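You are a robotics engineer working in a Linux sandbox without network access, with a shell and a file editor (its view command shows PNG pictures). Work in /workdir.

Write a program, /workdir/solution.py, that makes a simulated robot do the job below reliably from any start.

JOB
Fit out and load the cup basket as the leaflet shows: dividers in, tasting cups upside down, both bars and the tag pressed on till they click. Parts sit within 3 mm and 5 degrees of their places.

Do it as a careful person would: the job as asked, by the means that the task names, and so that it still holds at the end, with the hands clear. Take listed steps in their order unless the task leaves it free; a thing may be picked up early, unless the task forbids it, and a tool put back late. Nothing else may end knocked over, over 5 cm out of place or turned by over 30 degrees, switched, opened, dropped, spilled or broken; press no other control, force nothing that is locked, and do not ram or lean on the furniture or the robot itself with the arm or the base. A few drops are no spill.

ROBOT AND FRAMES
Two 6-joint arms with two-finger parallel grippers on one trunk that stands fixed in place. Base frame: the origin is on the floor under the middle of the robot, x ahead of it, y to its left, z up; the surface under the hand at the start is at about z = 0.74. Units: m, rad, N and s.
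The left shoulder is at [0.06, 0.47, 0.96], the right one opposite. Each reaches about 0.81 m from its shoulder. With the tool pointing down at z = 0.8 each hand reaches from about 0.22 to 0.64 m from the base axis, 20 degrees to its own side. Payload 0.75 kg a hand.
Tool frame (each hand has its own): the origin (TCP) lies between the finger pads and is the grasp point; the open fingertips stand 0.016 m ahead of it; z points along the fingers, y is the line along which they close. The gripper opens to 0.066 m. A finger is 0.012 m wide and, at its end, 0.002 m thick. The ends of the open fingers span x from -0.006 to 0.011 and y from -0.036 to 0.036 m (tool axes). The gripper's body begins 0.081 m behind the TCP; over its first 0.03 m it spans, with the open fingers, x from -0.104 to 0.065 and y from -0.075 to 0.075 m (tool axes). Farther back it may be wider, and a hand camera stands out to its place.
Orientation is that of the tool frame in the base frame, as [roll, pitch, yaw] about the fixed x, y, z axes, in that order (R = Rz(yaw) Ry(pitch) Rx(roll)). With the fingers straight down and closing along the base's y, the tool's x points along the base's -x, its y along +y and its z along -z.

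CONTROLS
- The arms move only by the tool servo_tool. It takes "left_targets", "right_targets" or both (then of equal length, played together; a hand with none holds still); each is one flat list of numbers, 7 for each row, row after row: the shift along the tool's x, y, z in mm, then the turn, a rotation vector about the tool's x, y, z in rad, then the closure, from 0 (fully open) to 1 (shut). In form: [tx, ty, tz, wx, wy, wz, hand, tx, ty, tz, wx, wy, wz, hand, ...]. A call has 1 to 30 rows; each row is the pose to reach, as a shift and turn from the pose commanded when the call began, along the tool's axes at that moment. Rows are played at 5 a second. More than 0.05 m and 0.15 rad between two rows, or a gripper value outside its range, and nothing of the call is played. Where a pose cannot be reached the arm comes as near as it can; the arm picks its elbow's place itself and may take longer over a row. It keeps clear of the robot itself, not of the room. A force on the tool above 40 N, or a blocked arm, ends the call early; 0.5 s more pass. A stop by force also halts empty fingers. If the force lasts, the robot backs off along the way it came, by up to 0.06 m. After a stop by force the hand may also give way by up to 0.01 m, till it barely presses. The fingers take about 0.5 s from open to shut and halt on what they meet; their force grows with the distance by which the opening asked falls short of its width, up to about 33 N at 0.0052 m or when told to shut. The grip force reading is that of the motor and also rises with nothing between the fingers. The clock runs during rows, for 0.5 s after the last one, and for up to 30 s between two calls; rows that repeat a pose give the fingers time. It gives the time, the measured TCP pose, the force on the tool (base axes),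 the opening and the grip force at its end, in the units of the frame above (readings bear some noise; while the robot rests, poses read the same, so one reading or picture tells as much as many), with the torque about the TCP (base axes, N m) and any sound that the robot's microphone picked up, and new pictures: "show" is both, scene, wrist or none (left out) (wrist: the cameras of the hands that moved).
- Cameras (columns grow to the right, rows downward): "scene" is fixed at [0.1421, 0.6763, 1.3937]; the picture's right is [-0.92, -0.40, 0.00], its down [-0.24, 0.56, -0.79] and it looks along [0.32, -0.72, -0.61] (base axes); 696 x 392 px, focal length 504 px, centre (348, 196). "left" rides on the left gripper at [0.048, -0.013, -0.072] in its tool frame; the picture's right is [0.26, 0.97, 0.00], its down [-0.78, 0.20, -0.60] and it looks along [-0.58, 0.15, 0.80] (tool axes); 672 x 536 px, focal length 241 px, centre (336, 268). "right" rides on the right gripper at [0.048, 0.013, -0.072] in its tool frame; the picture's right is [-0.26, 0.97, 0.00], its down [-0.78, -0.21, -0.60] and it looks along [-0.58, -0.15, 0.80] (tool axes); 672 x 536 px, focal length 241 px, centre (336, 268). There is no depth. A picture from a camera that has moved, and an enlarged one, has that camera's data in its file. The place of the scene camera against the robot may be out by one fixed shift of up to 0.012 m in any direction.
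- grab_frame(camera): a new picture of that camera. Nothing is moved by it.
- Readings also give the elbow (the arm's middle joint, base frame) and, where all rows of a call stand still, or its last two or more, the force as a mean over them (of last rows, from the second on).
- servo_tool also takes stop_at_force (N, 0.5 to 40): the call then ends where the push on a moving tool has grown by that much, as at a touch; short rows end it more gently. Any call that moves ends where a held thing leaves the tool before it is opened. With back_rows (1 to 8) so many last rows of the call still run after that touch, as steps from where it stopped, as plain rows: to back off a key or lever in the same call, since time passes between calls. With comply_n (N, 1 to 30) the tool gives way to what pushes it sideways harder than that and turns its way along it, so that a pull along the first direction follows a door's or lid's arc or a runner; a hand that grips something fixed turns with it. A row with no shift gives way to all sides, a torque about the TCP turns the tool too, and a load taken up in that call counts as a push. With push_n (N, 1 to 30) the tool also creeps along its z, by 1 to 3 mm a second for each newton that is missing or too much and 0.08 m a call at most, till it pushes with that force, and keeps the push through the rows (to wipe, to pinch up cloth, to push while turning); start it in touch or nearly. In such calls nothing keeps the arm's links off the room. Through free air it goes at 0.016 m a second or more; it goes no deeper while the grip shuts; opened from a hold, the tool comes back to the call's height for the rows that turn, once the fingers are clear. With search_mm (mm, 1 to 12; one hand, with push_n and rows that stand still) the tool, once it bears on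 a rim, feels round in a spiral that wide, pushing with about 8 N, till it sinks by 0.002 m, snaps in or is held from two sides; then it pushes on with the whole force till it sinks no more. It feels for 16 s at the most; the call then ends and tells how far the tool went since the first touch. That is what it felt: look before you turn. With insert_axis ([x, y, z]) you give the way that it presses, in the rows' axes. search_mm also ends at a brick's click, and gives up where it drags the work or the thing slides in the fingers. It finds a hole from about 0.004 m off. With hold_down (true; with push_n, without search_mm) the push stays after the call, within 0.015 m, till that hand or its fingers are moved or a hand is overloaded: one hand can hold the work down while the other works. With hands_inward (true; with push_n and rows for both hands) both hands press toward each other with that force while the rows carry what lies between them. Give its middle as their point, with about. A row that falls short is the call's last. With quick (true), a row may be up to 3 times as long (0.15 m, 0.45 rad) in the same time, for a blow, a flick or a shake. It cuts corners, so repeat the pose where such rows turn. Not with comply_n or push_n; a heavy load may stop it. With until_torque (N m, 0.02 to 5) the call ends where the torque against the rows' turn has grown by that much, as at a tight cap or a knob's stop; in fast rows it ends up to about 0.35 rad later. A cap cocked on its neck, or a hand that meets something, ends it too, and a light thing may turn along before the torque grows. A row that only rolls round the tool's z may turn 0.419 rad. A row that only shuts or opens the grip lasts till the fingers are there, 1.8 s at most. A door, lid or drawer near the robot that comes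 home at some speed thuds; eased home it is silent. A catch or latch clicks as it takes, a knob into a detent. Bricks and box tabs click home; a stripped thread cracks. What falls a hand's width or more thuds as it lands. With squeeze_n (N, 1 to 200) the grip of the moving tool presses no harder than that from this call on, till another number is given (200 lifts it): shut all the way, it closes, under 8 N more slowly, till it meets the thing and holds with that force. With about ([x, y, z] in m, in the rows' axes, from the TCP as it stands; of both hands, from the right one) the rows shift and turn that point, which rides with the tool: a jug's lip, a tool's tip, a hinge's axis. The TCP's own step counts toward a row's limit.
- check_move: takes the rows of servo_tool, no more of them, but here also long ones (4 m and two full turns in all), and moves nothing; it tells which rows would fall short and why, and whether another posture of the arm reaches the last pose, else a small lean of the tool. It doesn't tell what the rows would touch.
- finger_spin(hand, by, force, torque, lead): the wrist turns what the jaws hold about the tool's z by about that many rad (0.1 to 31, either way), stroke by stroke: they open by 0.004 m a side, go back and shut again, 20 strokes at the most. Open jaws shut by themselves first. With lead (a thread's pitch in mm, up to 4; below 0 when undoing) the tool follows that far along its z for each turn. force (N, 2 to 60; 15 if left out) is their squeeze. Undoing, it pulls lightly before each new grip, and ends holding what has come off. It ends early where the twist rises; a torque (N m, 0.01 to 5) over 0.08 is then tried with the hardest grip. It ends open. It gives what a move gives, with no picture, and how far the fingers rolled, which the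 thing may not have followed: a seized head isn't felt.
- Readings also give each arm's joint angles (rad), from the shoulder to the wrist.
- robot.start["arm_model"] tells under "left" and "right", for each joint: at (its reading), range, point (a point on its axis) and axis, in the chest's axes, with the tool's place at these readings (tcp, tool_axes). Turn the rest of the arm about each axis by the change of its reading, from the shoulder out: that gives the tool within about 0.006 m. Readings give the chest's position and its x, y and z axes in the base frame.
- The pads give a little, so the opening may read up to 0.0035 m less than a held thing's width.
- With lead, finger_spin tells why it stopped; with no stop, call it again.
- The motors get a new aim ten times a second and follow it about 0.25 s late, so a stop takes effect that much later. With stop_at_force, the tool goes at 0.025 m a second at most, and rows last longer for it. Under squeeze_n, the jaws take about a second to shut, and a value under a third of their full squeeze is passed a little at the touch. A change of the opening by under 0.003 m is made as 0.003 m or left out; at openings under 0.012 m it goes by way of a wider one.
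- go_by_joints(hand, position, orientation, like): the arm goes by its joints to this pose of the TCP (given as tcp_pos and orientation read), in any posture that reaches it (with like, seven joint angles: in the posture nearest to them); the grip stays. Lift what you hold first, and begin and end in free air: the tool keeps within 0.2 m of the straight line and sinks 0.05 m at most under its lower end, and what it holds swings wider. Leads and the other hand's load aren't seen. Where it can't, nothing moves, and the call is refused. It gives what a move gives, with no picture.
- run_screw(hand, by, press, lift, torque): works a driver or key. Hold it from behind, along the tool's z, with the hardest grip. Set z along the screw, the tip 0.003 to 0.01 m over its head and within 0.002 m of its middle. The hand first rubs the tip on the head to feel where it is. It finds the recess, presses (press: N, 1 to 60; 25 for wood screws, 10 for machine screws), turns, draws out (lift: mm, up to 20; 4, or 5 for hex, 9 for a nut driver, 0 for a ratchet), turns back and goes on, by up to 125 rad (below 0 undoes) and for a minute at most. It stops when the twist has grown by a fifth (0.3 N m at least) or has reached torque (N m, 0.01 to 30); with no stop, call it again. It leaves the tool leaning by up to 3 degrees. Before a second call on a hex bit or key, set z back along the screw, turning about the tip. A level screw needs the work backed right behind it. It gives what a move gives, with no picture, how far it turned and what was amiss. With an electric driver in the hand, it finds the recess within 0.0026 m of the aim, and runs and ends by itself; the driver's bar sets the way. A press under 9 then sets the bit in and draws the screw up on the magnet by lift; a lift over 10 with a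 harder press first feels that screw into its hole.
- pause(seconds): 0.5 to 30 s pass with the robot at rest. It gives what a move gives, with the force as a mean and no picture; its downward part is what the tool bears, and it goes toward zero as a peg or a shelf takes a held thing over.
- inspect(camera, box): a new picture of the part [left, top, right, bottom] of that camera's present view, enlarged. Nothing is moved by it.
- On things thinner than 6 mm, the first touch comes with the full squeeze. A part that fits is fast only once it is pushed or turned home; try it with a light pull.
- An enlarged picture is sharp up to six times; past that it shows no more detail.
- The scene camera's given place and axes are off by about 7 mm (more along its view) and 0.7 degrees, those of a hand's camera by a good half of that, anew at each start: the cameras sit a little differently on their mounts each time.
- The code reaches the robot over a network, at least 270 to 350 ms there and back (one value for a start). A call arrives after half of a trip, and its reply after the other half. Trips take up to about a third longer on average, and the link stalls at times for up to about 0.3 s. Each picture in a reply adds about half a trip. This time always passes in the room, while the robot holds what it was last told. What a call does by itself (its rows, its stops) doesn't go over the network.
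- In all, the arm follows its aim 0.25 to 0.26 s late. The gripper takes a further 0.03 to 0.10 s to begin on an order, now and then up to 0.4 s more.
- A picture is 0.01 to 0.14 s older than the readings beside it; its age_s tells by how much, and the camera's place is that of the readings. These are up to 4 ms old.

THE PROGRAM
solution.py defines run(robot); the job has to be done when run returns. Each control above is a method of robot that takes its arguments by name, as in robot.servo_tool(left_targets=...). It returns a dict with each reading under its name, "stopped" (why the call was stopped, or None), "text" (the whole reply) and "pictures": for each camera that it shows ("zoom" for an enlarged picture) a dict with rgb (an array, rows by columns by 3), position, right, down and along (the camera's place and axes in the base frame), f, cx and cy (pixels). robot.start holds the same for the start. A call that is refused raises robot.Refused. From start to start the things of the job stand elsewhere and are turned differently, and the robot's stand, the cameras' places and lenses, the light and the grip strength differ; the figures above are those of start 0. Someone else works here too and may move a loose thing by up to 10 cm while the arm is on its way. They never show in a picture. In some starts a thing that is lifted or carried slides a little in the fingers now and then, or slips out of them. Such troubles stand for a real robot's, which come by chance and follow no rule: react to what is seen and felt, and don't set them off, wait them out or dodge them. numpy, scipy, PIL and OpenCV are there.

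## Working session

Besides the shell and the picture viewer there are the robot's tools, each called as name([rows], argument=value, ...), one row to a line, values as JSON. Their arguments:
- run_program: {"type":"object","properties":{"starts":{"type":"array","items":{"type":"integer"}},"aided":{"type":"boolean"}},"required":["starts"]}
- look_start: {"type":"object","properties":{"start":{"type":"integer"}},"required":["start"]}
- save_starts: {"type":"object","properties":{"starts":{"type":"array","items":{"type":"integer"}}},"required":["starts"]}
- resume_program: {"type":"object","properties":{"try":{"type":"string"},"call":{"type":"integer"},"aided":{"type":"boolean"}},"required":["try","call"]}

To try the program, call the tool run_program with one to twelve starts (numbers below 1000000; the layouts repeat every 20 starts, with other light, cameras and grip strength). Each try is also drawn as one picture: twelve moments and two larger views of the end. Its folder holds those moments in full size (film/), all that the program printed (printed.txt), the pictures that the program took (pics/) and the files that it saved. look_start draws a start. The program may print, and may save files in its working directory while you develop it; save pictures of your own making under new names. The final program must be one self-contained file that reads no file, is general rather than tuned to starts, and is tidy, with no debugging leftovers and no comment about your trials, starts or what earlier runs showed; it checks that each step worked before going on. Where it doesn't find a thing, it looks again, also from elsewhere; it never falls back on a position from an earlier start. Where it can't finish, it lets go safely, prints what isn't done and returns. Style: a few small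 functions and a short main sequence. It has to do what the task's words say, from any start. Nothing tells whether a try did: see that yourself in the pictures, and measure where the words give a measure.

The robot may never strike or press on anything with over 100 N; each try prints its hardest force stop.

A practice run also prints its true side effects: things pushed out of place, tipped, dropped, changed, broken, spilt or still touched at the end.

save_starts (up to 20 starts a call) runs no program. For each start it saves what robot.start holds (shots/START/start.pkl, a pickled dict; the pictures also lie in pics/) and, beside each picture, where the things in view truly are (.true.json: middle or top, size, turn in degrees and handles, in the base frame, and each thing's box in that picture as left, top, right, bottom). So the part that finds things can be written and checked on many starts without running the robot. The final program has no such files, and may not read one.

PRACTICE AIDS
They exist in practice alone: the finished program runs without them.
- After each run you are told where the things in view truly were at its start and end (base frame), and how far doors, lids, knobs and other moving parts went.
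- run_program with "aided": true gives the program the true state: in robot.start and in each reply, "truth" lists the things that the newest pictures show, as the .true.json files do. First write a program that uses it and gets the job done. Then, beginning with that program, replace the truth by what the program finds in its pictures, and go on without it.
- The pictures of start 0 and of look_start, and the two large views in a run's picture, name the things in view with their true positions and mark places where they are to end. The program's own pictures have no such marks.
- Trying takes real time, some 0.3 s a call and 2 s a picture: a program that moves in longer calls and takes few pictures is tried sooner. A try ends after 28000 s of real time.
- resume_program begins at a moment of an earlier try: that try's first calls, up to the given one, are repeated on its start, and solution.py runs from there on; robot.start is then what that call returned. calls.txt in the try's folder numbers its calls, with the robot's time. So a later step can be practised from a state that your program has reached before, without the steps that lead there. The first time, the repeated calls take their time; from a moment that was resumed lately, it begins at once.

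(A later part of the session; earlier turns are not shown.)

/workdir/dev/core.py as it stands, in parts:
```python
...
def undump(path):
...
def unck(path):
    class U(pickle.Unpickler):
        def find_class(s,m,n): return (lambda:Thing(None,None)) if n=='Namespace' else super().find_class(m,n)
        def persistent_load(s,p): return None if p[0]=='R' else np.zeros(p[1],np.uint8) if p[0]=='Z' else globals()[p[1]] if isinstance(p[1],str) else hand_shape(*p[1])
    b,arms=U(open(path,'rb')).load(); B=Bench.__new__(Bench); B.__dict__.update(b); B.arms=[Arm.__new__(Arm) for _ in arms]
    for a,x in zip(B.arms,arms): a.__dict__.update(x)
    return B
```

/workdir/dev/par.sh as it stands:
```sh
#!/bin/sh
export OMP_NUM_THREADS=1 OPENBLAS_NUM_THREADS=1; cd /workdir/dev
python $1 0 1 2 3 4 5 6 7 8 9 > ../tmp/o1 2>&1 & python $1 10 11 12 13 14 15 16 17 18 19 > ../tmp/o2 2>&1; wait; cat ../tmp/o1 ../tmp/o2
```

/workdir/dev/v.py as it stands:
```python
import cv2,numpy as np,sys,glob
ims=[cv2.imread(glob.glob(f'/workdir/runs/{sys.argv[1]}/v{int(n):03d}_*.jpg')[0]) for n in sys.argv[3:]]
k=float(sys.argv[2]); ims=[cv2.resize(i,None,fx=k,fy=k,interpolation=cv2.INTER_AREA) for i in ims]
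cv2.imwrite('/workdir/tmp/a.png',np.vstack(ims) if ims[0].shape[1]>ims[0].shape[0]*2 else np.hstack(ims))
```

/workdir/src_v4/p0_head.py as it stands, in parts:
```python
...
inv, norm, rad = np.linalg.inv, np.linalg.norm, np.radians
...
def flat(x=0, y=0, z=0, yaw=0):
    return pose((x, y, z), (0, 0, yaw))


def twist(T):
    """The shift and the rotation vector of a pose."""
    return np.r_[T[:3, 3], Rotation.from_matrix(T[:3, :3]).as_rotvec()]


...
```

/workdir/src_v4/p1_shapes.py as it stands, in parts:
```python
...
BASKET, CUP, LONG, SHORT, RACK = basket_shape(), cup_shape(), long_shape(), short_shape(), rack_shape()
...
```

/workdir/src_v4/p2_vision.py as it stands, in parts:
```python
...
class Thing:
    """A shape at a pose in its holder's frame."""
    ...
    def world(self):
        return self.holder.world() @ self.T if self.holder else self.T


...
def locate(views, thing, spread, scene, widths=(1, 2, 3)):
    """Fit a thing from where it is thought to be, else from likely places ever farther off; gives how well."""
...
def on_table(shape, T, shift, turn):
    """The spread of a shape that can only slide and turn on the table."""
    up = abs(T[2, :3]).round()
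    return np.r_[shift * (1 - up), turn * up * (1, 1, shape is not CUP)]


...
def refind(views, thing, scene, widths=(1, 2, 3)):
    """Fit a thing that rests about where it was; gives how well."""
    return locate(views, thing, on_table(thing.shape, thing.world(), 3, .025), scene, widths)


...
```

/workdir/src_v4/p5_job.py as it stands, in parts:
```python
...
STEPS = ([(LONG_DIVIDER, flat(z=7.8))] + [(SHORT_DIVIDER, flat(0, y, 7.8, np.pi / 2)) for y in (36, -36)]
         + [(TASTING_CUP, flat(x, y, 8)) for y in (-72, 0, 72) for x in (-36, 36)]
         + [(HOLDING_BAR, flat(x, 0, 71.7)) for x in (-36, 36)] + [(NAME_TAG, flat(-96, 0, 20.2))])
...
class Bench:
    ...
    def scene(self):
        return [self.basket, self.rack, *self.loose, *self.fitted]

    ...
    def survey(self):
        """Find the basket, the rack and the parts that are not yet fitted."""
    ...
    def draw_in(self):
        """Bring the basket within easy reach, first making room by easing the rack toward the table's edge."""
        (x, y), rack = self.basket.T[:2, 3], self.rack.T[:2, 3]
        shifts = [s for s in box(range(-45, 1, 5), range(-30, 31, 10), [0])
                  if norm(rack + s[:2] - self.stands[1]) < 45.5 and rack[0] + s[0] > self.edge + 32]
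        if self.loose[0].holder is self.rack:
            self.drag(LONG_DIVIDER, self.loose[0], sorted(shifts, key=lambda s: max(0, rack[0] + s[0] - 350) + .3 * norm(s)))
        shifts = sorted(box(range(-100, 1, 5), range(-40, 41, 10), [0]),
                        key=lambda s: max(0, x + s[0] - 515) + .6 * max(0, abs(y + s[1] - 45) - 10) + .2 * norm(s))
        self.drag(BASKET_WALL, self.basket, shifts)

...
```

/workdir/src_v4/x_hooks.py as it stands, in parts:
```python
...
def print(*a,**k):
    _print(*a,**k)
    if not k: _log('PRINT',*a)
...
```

```bash
cd /workdir; python dev/v.py 036_start86 .8 74 93 117; grep -E "^(4[3-8]|9[6-9]|10[01]) " runs/036_start86/log.txt | cut -c1-110
```

```text
43 servo_tool left [('stop_at_force', 25)] rows 7 tcp [396.   58.  784.6] F [-0.9, 0.2, -0.7] gap 0.0199 0.1 s
44 servo_tool left [('squeeze_n', 200)] rows 5 tcp [395.6  57.9 784.9] F [-1.6, 0.3, 0.0] gap 0.0028 29.7 stop
45 servo_tool left [] rows 8 tcp [373.7  27.7 784.8] F [2.0, -1.6, 0.3] gap 0.0028 29.9 stopped None 
46 servo_tool left [] rows 5 tcp [373.6  27.7 784.7] F [2.7, -3.9, -0.8] gap 0.0118 0.1 stopped None 
47 servo_tool left [] rows 10 tcp [375.3  30.6 856.6] F [0.5, -0.4, -0.2] gap 0.0118 0.0 stopped None 
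48 servo_tool left [] rows 5 tcp [375.1  30.6 856.7] F [1.4, -3.0, 0.4] gap 0.0658 0.0 stopped None 
96 servo_tool left [('stop_at_force', 25)] rows 7 tcp [379.4  30.4 782.9] F [-0.2, 1.0, -0.5] gap 0.0199 0.1 s
97 servo_tool left [('squeeze_n', 200)] rows 5 tcp [379.4  29.7 783.5] F [-1.0, 0.3, -0.4] gap 0.0031 30.2 sto
98 servo_tool left [] rows 6 tcp [380.1   9.1 783.2] F [-1.5, 2.6, -0.2] gap 0.0031 30.2 stopped None 
99 servo_tool left [] rows 5 tcp [379.6   7.9 783.5] F [2.0, -2.1, -1.1] gap 0.012 0.0 stopped None 
100 servo_tool left [] rows 10 tcp [381.2  11.4 857.8] F [2.1, -4.1, -0.1] gap 0.012 0.1 stopped None 
101 servo_tool left [] rows 5 tcp [381.2  11.2 857.7] F [2.6, -3.2, 0.0] gap 0.0655 0.0 stopped None 
```

View /workdir/tmp/a.png

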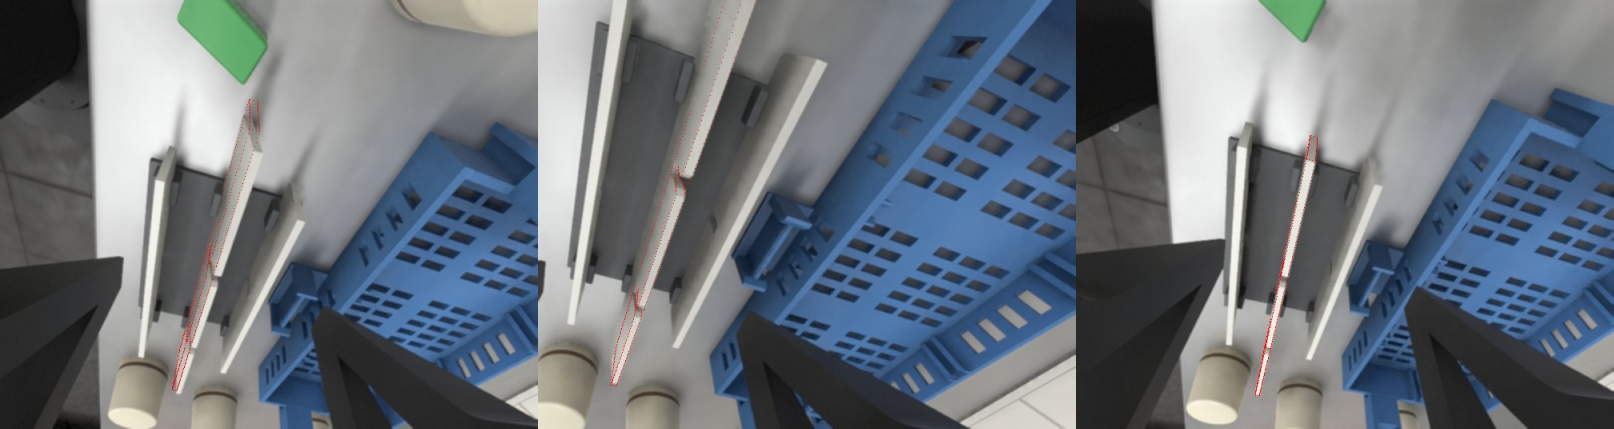

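```bash
cd /workdir/dev; python - <<'E'
from core import *
for n in (74,93,117):
  for k in (1,1.5,2,3):
    views,(t,sc,w),kw=undump(f'/workdir/runs/036_start86/v{n:03d}_refind.pkl'); T0=t.T
    r=locate(views,t,on_table(t.shape,t.world(),3,.025)*(1,k,1,1,1,1),sc,w); print(n,k,round(r,2),twist(inv(T0)@t.T)*D)
E
par(){ ./par.sh t8.py | awk '{print $1,$2,$3,$4,$5}' | sed -E 's/ +/ /g' | tr '\n' ';'; ./par.sh t8.py | grep -E "no |not"; ./par.sh t8.py | grep -oE ":[0-9]+" | tr -d : | awk '{s+=$1; if($1>9)n++} END{print s,NR,n}'; }; par; sed -i 's/if norm(rack + s\[:2\] - self.stands\[1\]) < 45.5 and/if abs(s[1]) <= -.6 * s[0] and norm(rack + s[:2] - self.stands[1]) < 45.5 and/; s/range(-45, 1, 5), range(-30, 31, 10), \[0\])$/range(-45, 1, 5), range(-25, 26, 5), [0])/' ../src/p5_job.py; par
```

```text
74 1 0.29 [-0.25 -6.04  0.    0.    0.   -0.3 ]
74 1.5 0.29 [-0.24  1.39  0.    0.    0.   -0.15]
74 2 0.29 [-0.28 -9.7   0.    0.    0.   -0.3 ]
74 3 0.26 [-0.22  1.65  0.    0.    0.   -0.15]
93 1 0.45 [  5.45 -13.83   0.     0.     0.    -0.84]
93 1.5 0.46 [  5.45 -13.88   0.     0.     0.    -0.84]
93 2 0.45 [  5.45 -13.88   0.     0.     0.    -0.84]
93 3 0.44 [  5.45 -13.89   0.     0.     0.    -0.84]
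117 1 0.67 [ -6.97 -19.09   0.     0.     0.     0.45]
117 1.5 0.66 [ -6.97 -19.13   0.     0.     0.     0.45]
117 2 0.67 [ -6.97 -19.12   0.     0.     0.     0.44]
117 3 0.67 [ -6.97 -19.12   0.     0.     0.     0.44]
0 [514. 44.] 15 lL10:1;1 [522. 75.] 30 lL10:1;2 [521. 50.] 20 lL10:1;3 [515. 170.] 0 |;4 [517. 18.] 0 |;5 [511. 21.] 0 |;6 [533. 34.] 39 lL10:1;7 [514. -30.] 0 |;8 [522. 30.] 30 lR10:0;9 [514. 66.] 0 |;10 [561. 36.] 40 lL10:1;11 [513. 35.] 25 lR10:1;12 [511. 18.] 0 |;13 [514. 52.] 15 lL10:1;14 [522. 23.] 0 |;15 [540. 54.] 35 lL10:1;16 [511. 120.] 0 |;17 [515. 36.] 10 lL10:1;18 [516. 49.] 40 lL10:1;19 [519. 22.] 0 |;1025 276 10
0 [514. 44.] 15 lL10:1;1 [522. 75.] 30 lL10:1;2 [521. 50.] 20 lL10:1;3 [515. 170.] 0 |;4 [517. 18.] 0 |;5 [511. 21.] 0 |;6 [548. 34.] 10 lL10:1;7 [514. -30.] 0 |;8 [522. 30.] 30 lR10:0;9 [514. 66.] 0 |;10 [561. 36.] 40 lL10:1;11 [513. 35.] 25 lR10:1;12 [511. 18.] 0 |;13 [514. 52.] 15 lL10:1;14 [522. 23.] 0 |;15 [540. 54.] 35 lL10:1;16 [511. 120.] 0 |;17 [515. 36.] 10 lL10:1;18 [516. 49.] 40 lL10:1;19 [519. 22.] 0 |;1032 277 12
```

```bash
cd /workdir/dev; cat sv.py; cat > sv2.py <<'E'
from core import *
for f in sorted(glob.glob(f'/workdir/runs/{sys.argv[1]}/s[0-9]*.pkl')):
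    if 'start72' in f: continue
    views=undump(f); b=unck(f.replace('/s0','/sb0').replace('/s1','/sb1').replace('/s2','/sb2').replace('/s3','/sb3').replace('/s4','/sb4'))
    b.overview=lambda:views; b.span=(); 
    try: b.survey()
    except Trouble as e: print(f,e); continue
    n=len(b.fitted); out=[]
    for shape,x in ((LONG,0),(SHORT,34),(SHORT,-34)):
        t=Thing(shape,flat(x,0,5),b.rack); sc=[s for s in b.scene() if not (s.holder is b.rack and abs(s.T[0,3]-x)<9)]
        r=refind(views,t,sc,(1,2,3)); out.append(f'{100*r:.0f}'+('(%.0f,%.0f)'%(t.T[0,3]-x,t.T[1,3]) if n==0 else ''))
    ph=[]
    for i in sorted({max(n-1,0),n,min(n+1,11)}):
        t=Thing(STEPS[i][0].shape,STEPS[i][1],b.basket); sc=[s for s in b.scene() if not(i<n and s is b.fitted[i])]
        ph.append(f"{STEPS[i][0].name[0]}{'+' if i<n else '-'}{100*refind(views,t,sc,()):.0f}")
    print(f[23:25],f[-7:-4],n,*out,'|',*ph,flush=True)
E
export OMP_NUM_THREADS=1 OPENBLAS_NUM_THREADS=1; (python sv2.py '035_*' > ../tmp/o1 2>&1 & python sv2.py '036_*' > ../tmp/o2 2>&1; wait); paste ../tmp/o1 ../tmp/o2 | column -t -s$'\t'
```

```text
from core import *
import core
N={id(v):k for k,v in list(globals().items()) if isinstance(v,Shape)}
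def resurvey(run,n,quiet=False):
    d=f'/workdir/runs/{run}'; views=undump(f'{d}/s{n:03d}.pkl'); b=unck(f'{d}/sb{n:03d}.pkl'); b.overview=lambda a:views
    _sc=core.scan
    def scan(views,shape,*a,**k):
        r=_sc(views,shape,*a,**k)
        if not quiet: print(N[id(shape)],[(T[:2,3].round().astype(int).tolist(),[int(10*rate(v,shape,T[None],2.5)[0]) for v in views]) for T in r])
        return r
    core.scan=scan; b.survey(0); core.scan=_sc
    return b,views
if __name__=='__main__':
    b,views=resurvey(sys.argv[1],int(sys.argv[2]))
    show([small(overlay(v,b.loose,b.scene())) for v in views],3)bash: column: command not found
```

```bash
cd /workdir; cat tmp/o1; echo ------; cat tmp/o2; echo; wc -l src/*.py
```

```text
64 037 0 48(0,-1) 38(0,1) 52(0,-0) | l-23 s-30
64 163 4 9 11 8 | c+45 c-34 c-24
65 037 0 50(-0,-0) 44(-0,1) 55(-0,1) | l-25 s-22
65 187 5 10 15 14 | c+59 c-30 c-26
66 037 0 36(-0,1) 40(-1,-0) 38(-0,0) | l-18 s-27
66 071 0 28(-0,-22) 37(-0,-0) 35(-0,0) | l-17 s-23
67 037 0 48(0,1) 50(0,-0) 51(0,1) | l-22 s-27
67 161 4 9 13 11 | c+54 c-29 c-26
68 037 0 42(0,-0) 42(0,-1) 43(0,-1) | l-25 s-24
68 072 0 40(-1,-0) 42(0,2) 28(1,-2) | l-18 s-24
69 037 0 39(0,1) 44(-0,2) 40(0,1) | l-22 s-21
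69 139 3 9 15 18 | s+54 c-26 c-36
69 295 6 8 13 16 | c+50 c-48 c-25
69 397 7 8 14 14 | c+51 c-52 c-42
69 489 8 8 12 17 | c+59 c-67 b-29
70 037 0 51(-0,0) 49(-0,-0) 48(-0,-0) | l-19 s-35
70 075 0 47(-1,2) 49(0,-0) 45(0,0) | l-16 s-22
71 037 0 45(1,0) 48(1,1) 50(1,-1) | l-22 s-31
71 071 0 48(-1,0) 49(-0,1) 43(0,-0) | l-25 s-27
73 037 0 46(0,-0) 46(-0,-0) 48(0,0) | l-19 s-25
73 071 0 43(-1,0) 47(0,0) 42(0,0) | l-18 s-24
73 279 7 9 14 26 | c+42 c-29 c-25
74 037 0 48(0,-0) 53(0,0) 51(-0,-0) | l-21 s-30
75 037 0 48(0,0) 44(0,0) 54(1,-0) | l-20 s-25
75 071 0 35(1,3) 47(2,-2) 49(2,3) | l-19 s-20
------
76 037 0 45(-0,-0) 42(-0,0) 42(0,0) | l-23 s-23
76 174 4 13 17 11 | c+57 c-33 c-22
77 037 0 54(-0,-1) 58(0,-1) 71(-0,-1) | l-23 s-28
77 071 0 43(-1,0) 46(-0,0) 52(-1,-0) | l-20 s-25
77 355 9 8 13 13 | c+57 b-24 b-20
78 037 0 38(-0,-1) 45(-0,-0) 61(0,-1) | l-19 s-25
78 074 0 43(-1,0) 40(-0,-0) 44(-1,0) | l-21 s-24
79 037 0 35(0,1) 31(0,1) 33(0,-0) | l-16 s-27
80 037 0 50(0,0) 60(0,-1) 50(0,-1) | l-21 s-28
80 071 0 55(-0,-1) 51(0,-0) 49(-0,-1) | l-22 s-17
81 037 0 41(0,1) 49(0,1) 52(-0,-0) | l-23 s-25
81 071 0 52(-0,2) 59(0,0) 65(0,1) | l-21 s-19
81 265 6 10 9 9 | c+72 c-31 c-29
81 324 7 9 13 13 | c+75 c-21 c-30
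82 037 0 42(-0,-0) 39(-0,0) 44(-0,0) | l-20 s-22
82 071 0 39(-0,1) 39(0,0) 37(0,1) | l-21 s-26
82 352 8 7 15 11 | c+49 c-27 b-23
83 037 0 51(-0,-1) 59(-0,2) 56(-0,-1) | l-21 s-20
83 301 9 8 14 24 | c+51 b-27 b-19
84 037 0 43(0,1) 44(1,1) 51(1,-0) | l-21 s-31
84 374 10 9 12 9 | b+44 b-16 t-33
85 037 0 50(-0,-1) 47(-0,-1) 52(-0,1) | l-22 s-24
85 210 5 9 12 10 | c+55 c-23 c-24
86 037 0 43(-0,-1) 40(-0,-0) 52(0,0) | l-25 s-25
86 071 0 32(4,-12) 43(-0,0) 49(0,0) | l-19 s-25
86 090 0 29(-1,0) 29(0,-0) 44(-1,2) | l-25 s-20
86 114 0 27(-1,-34) 36(-1,0) 34(2,-0) | l-24 s-24
87 037 0 53(0,-1) 43(0,-1) 56(0,-1) | l-22 s-24
87 207 5 8 16 15 | c+60 c-25 c-24

   61 src/p0_head.py
  156 src/p1_shapes.py
  220 src/p2_vision.py
  190 src/p3_arm.py
   58 src/p4_bench.py
  470 src/p5_job.py
   35 src/x_cal.py
  134 src/x_hooks.py
   21 src/x_met.py
   16 src/x_noise.py
   29 src/x_press.py
   35 src/x_survey.py
 1425 total
```

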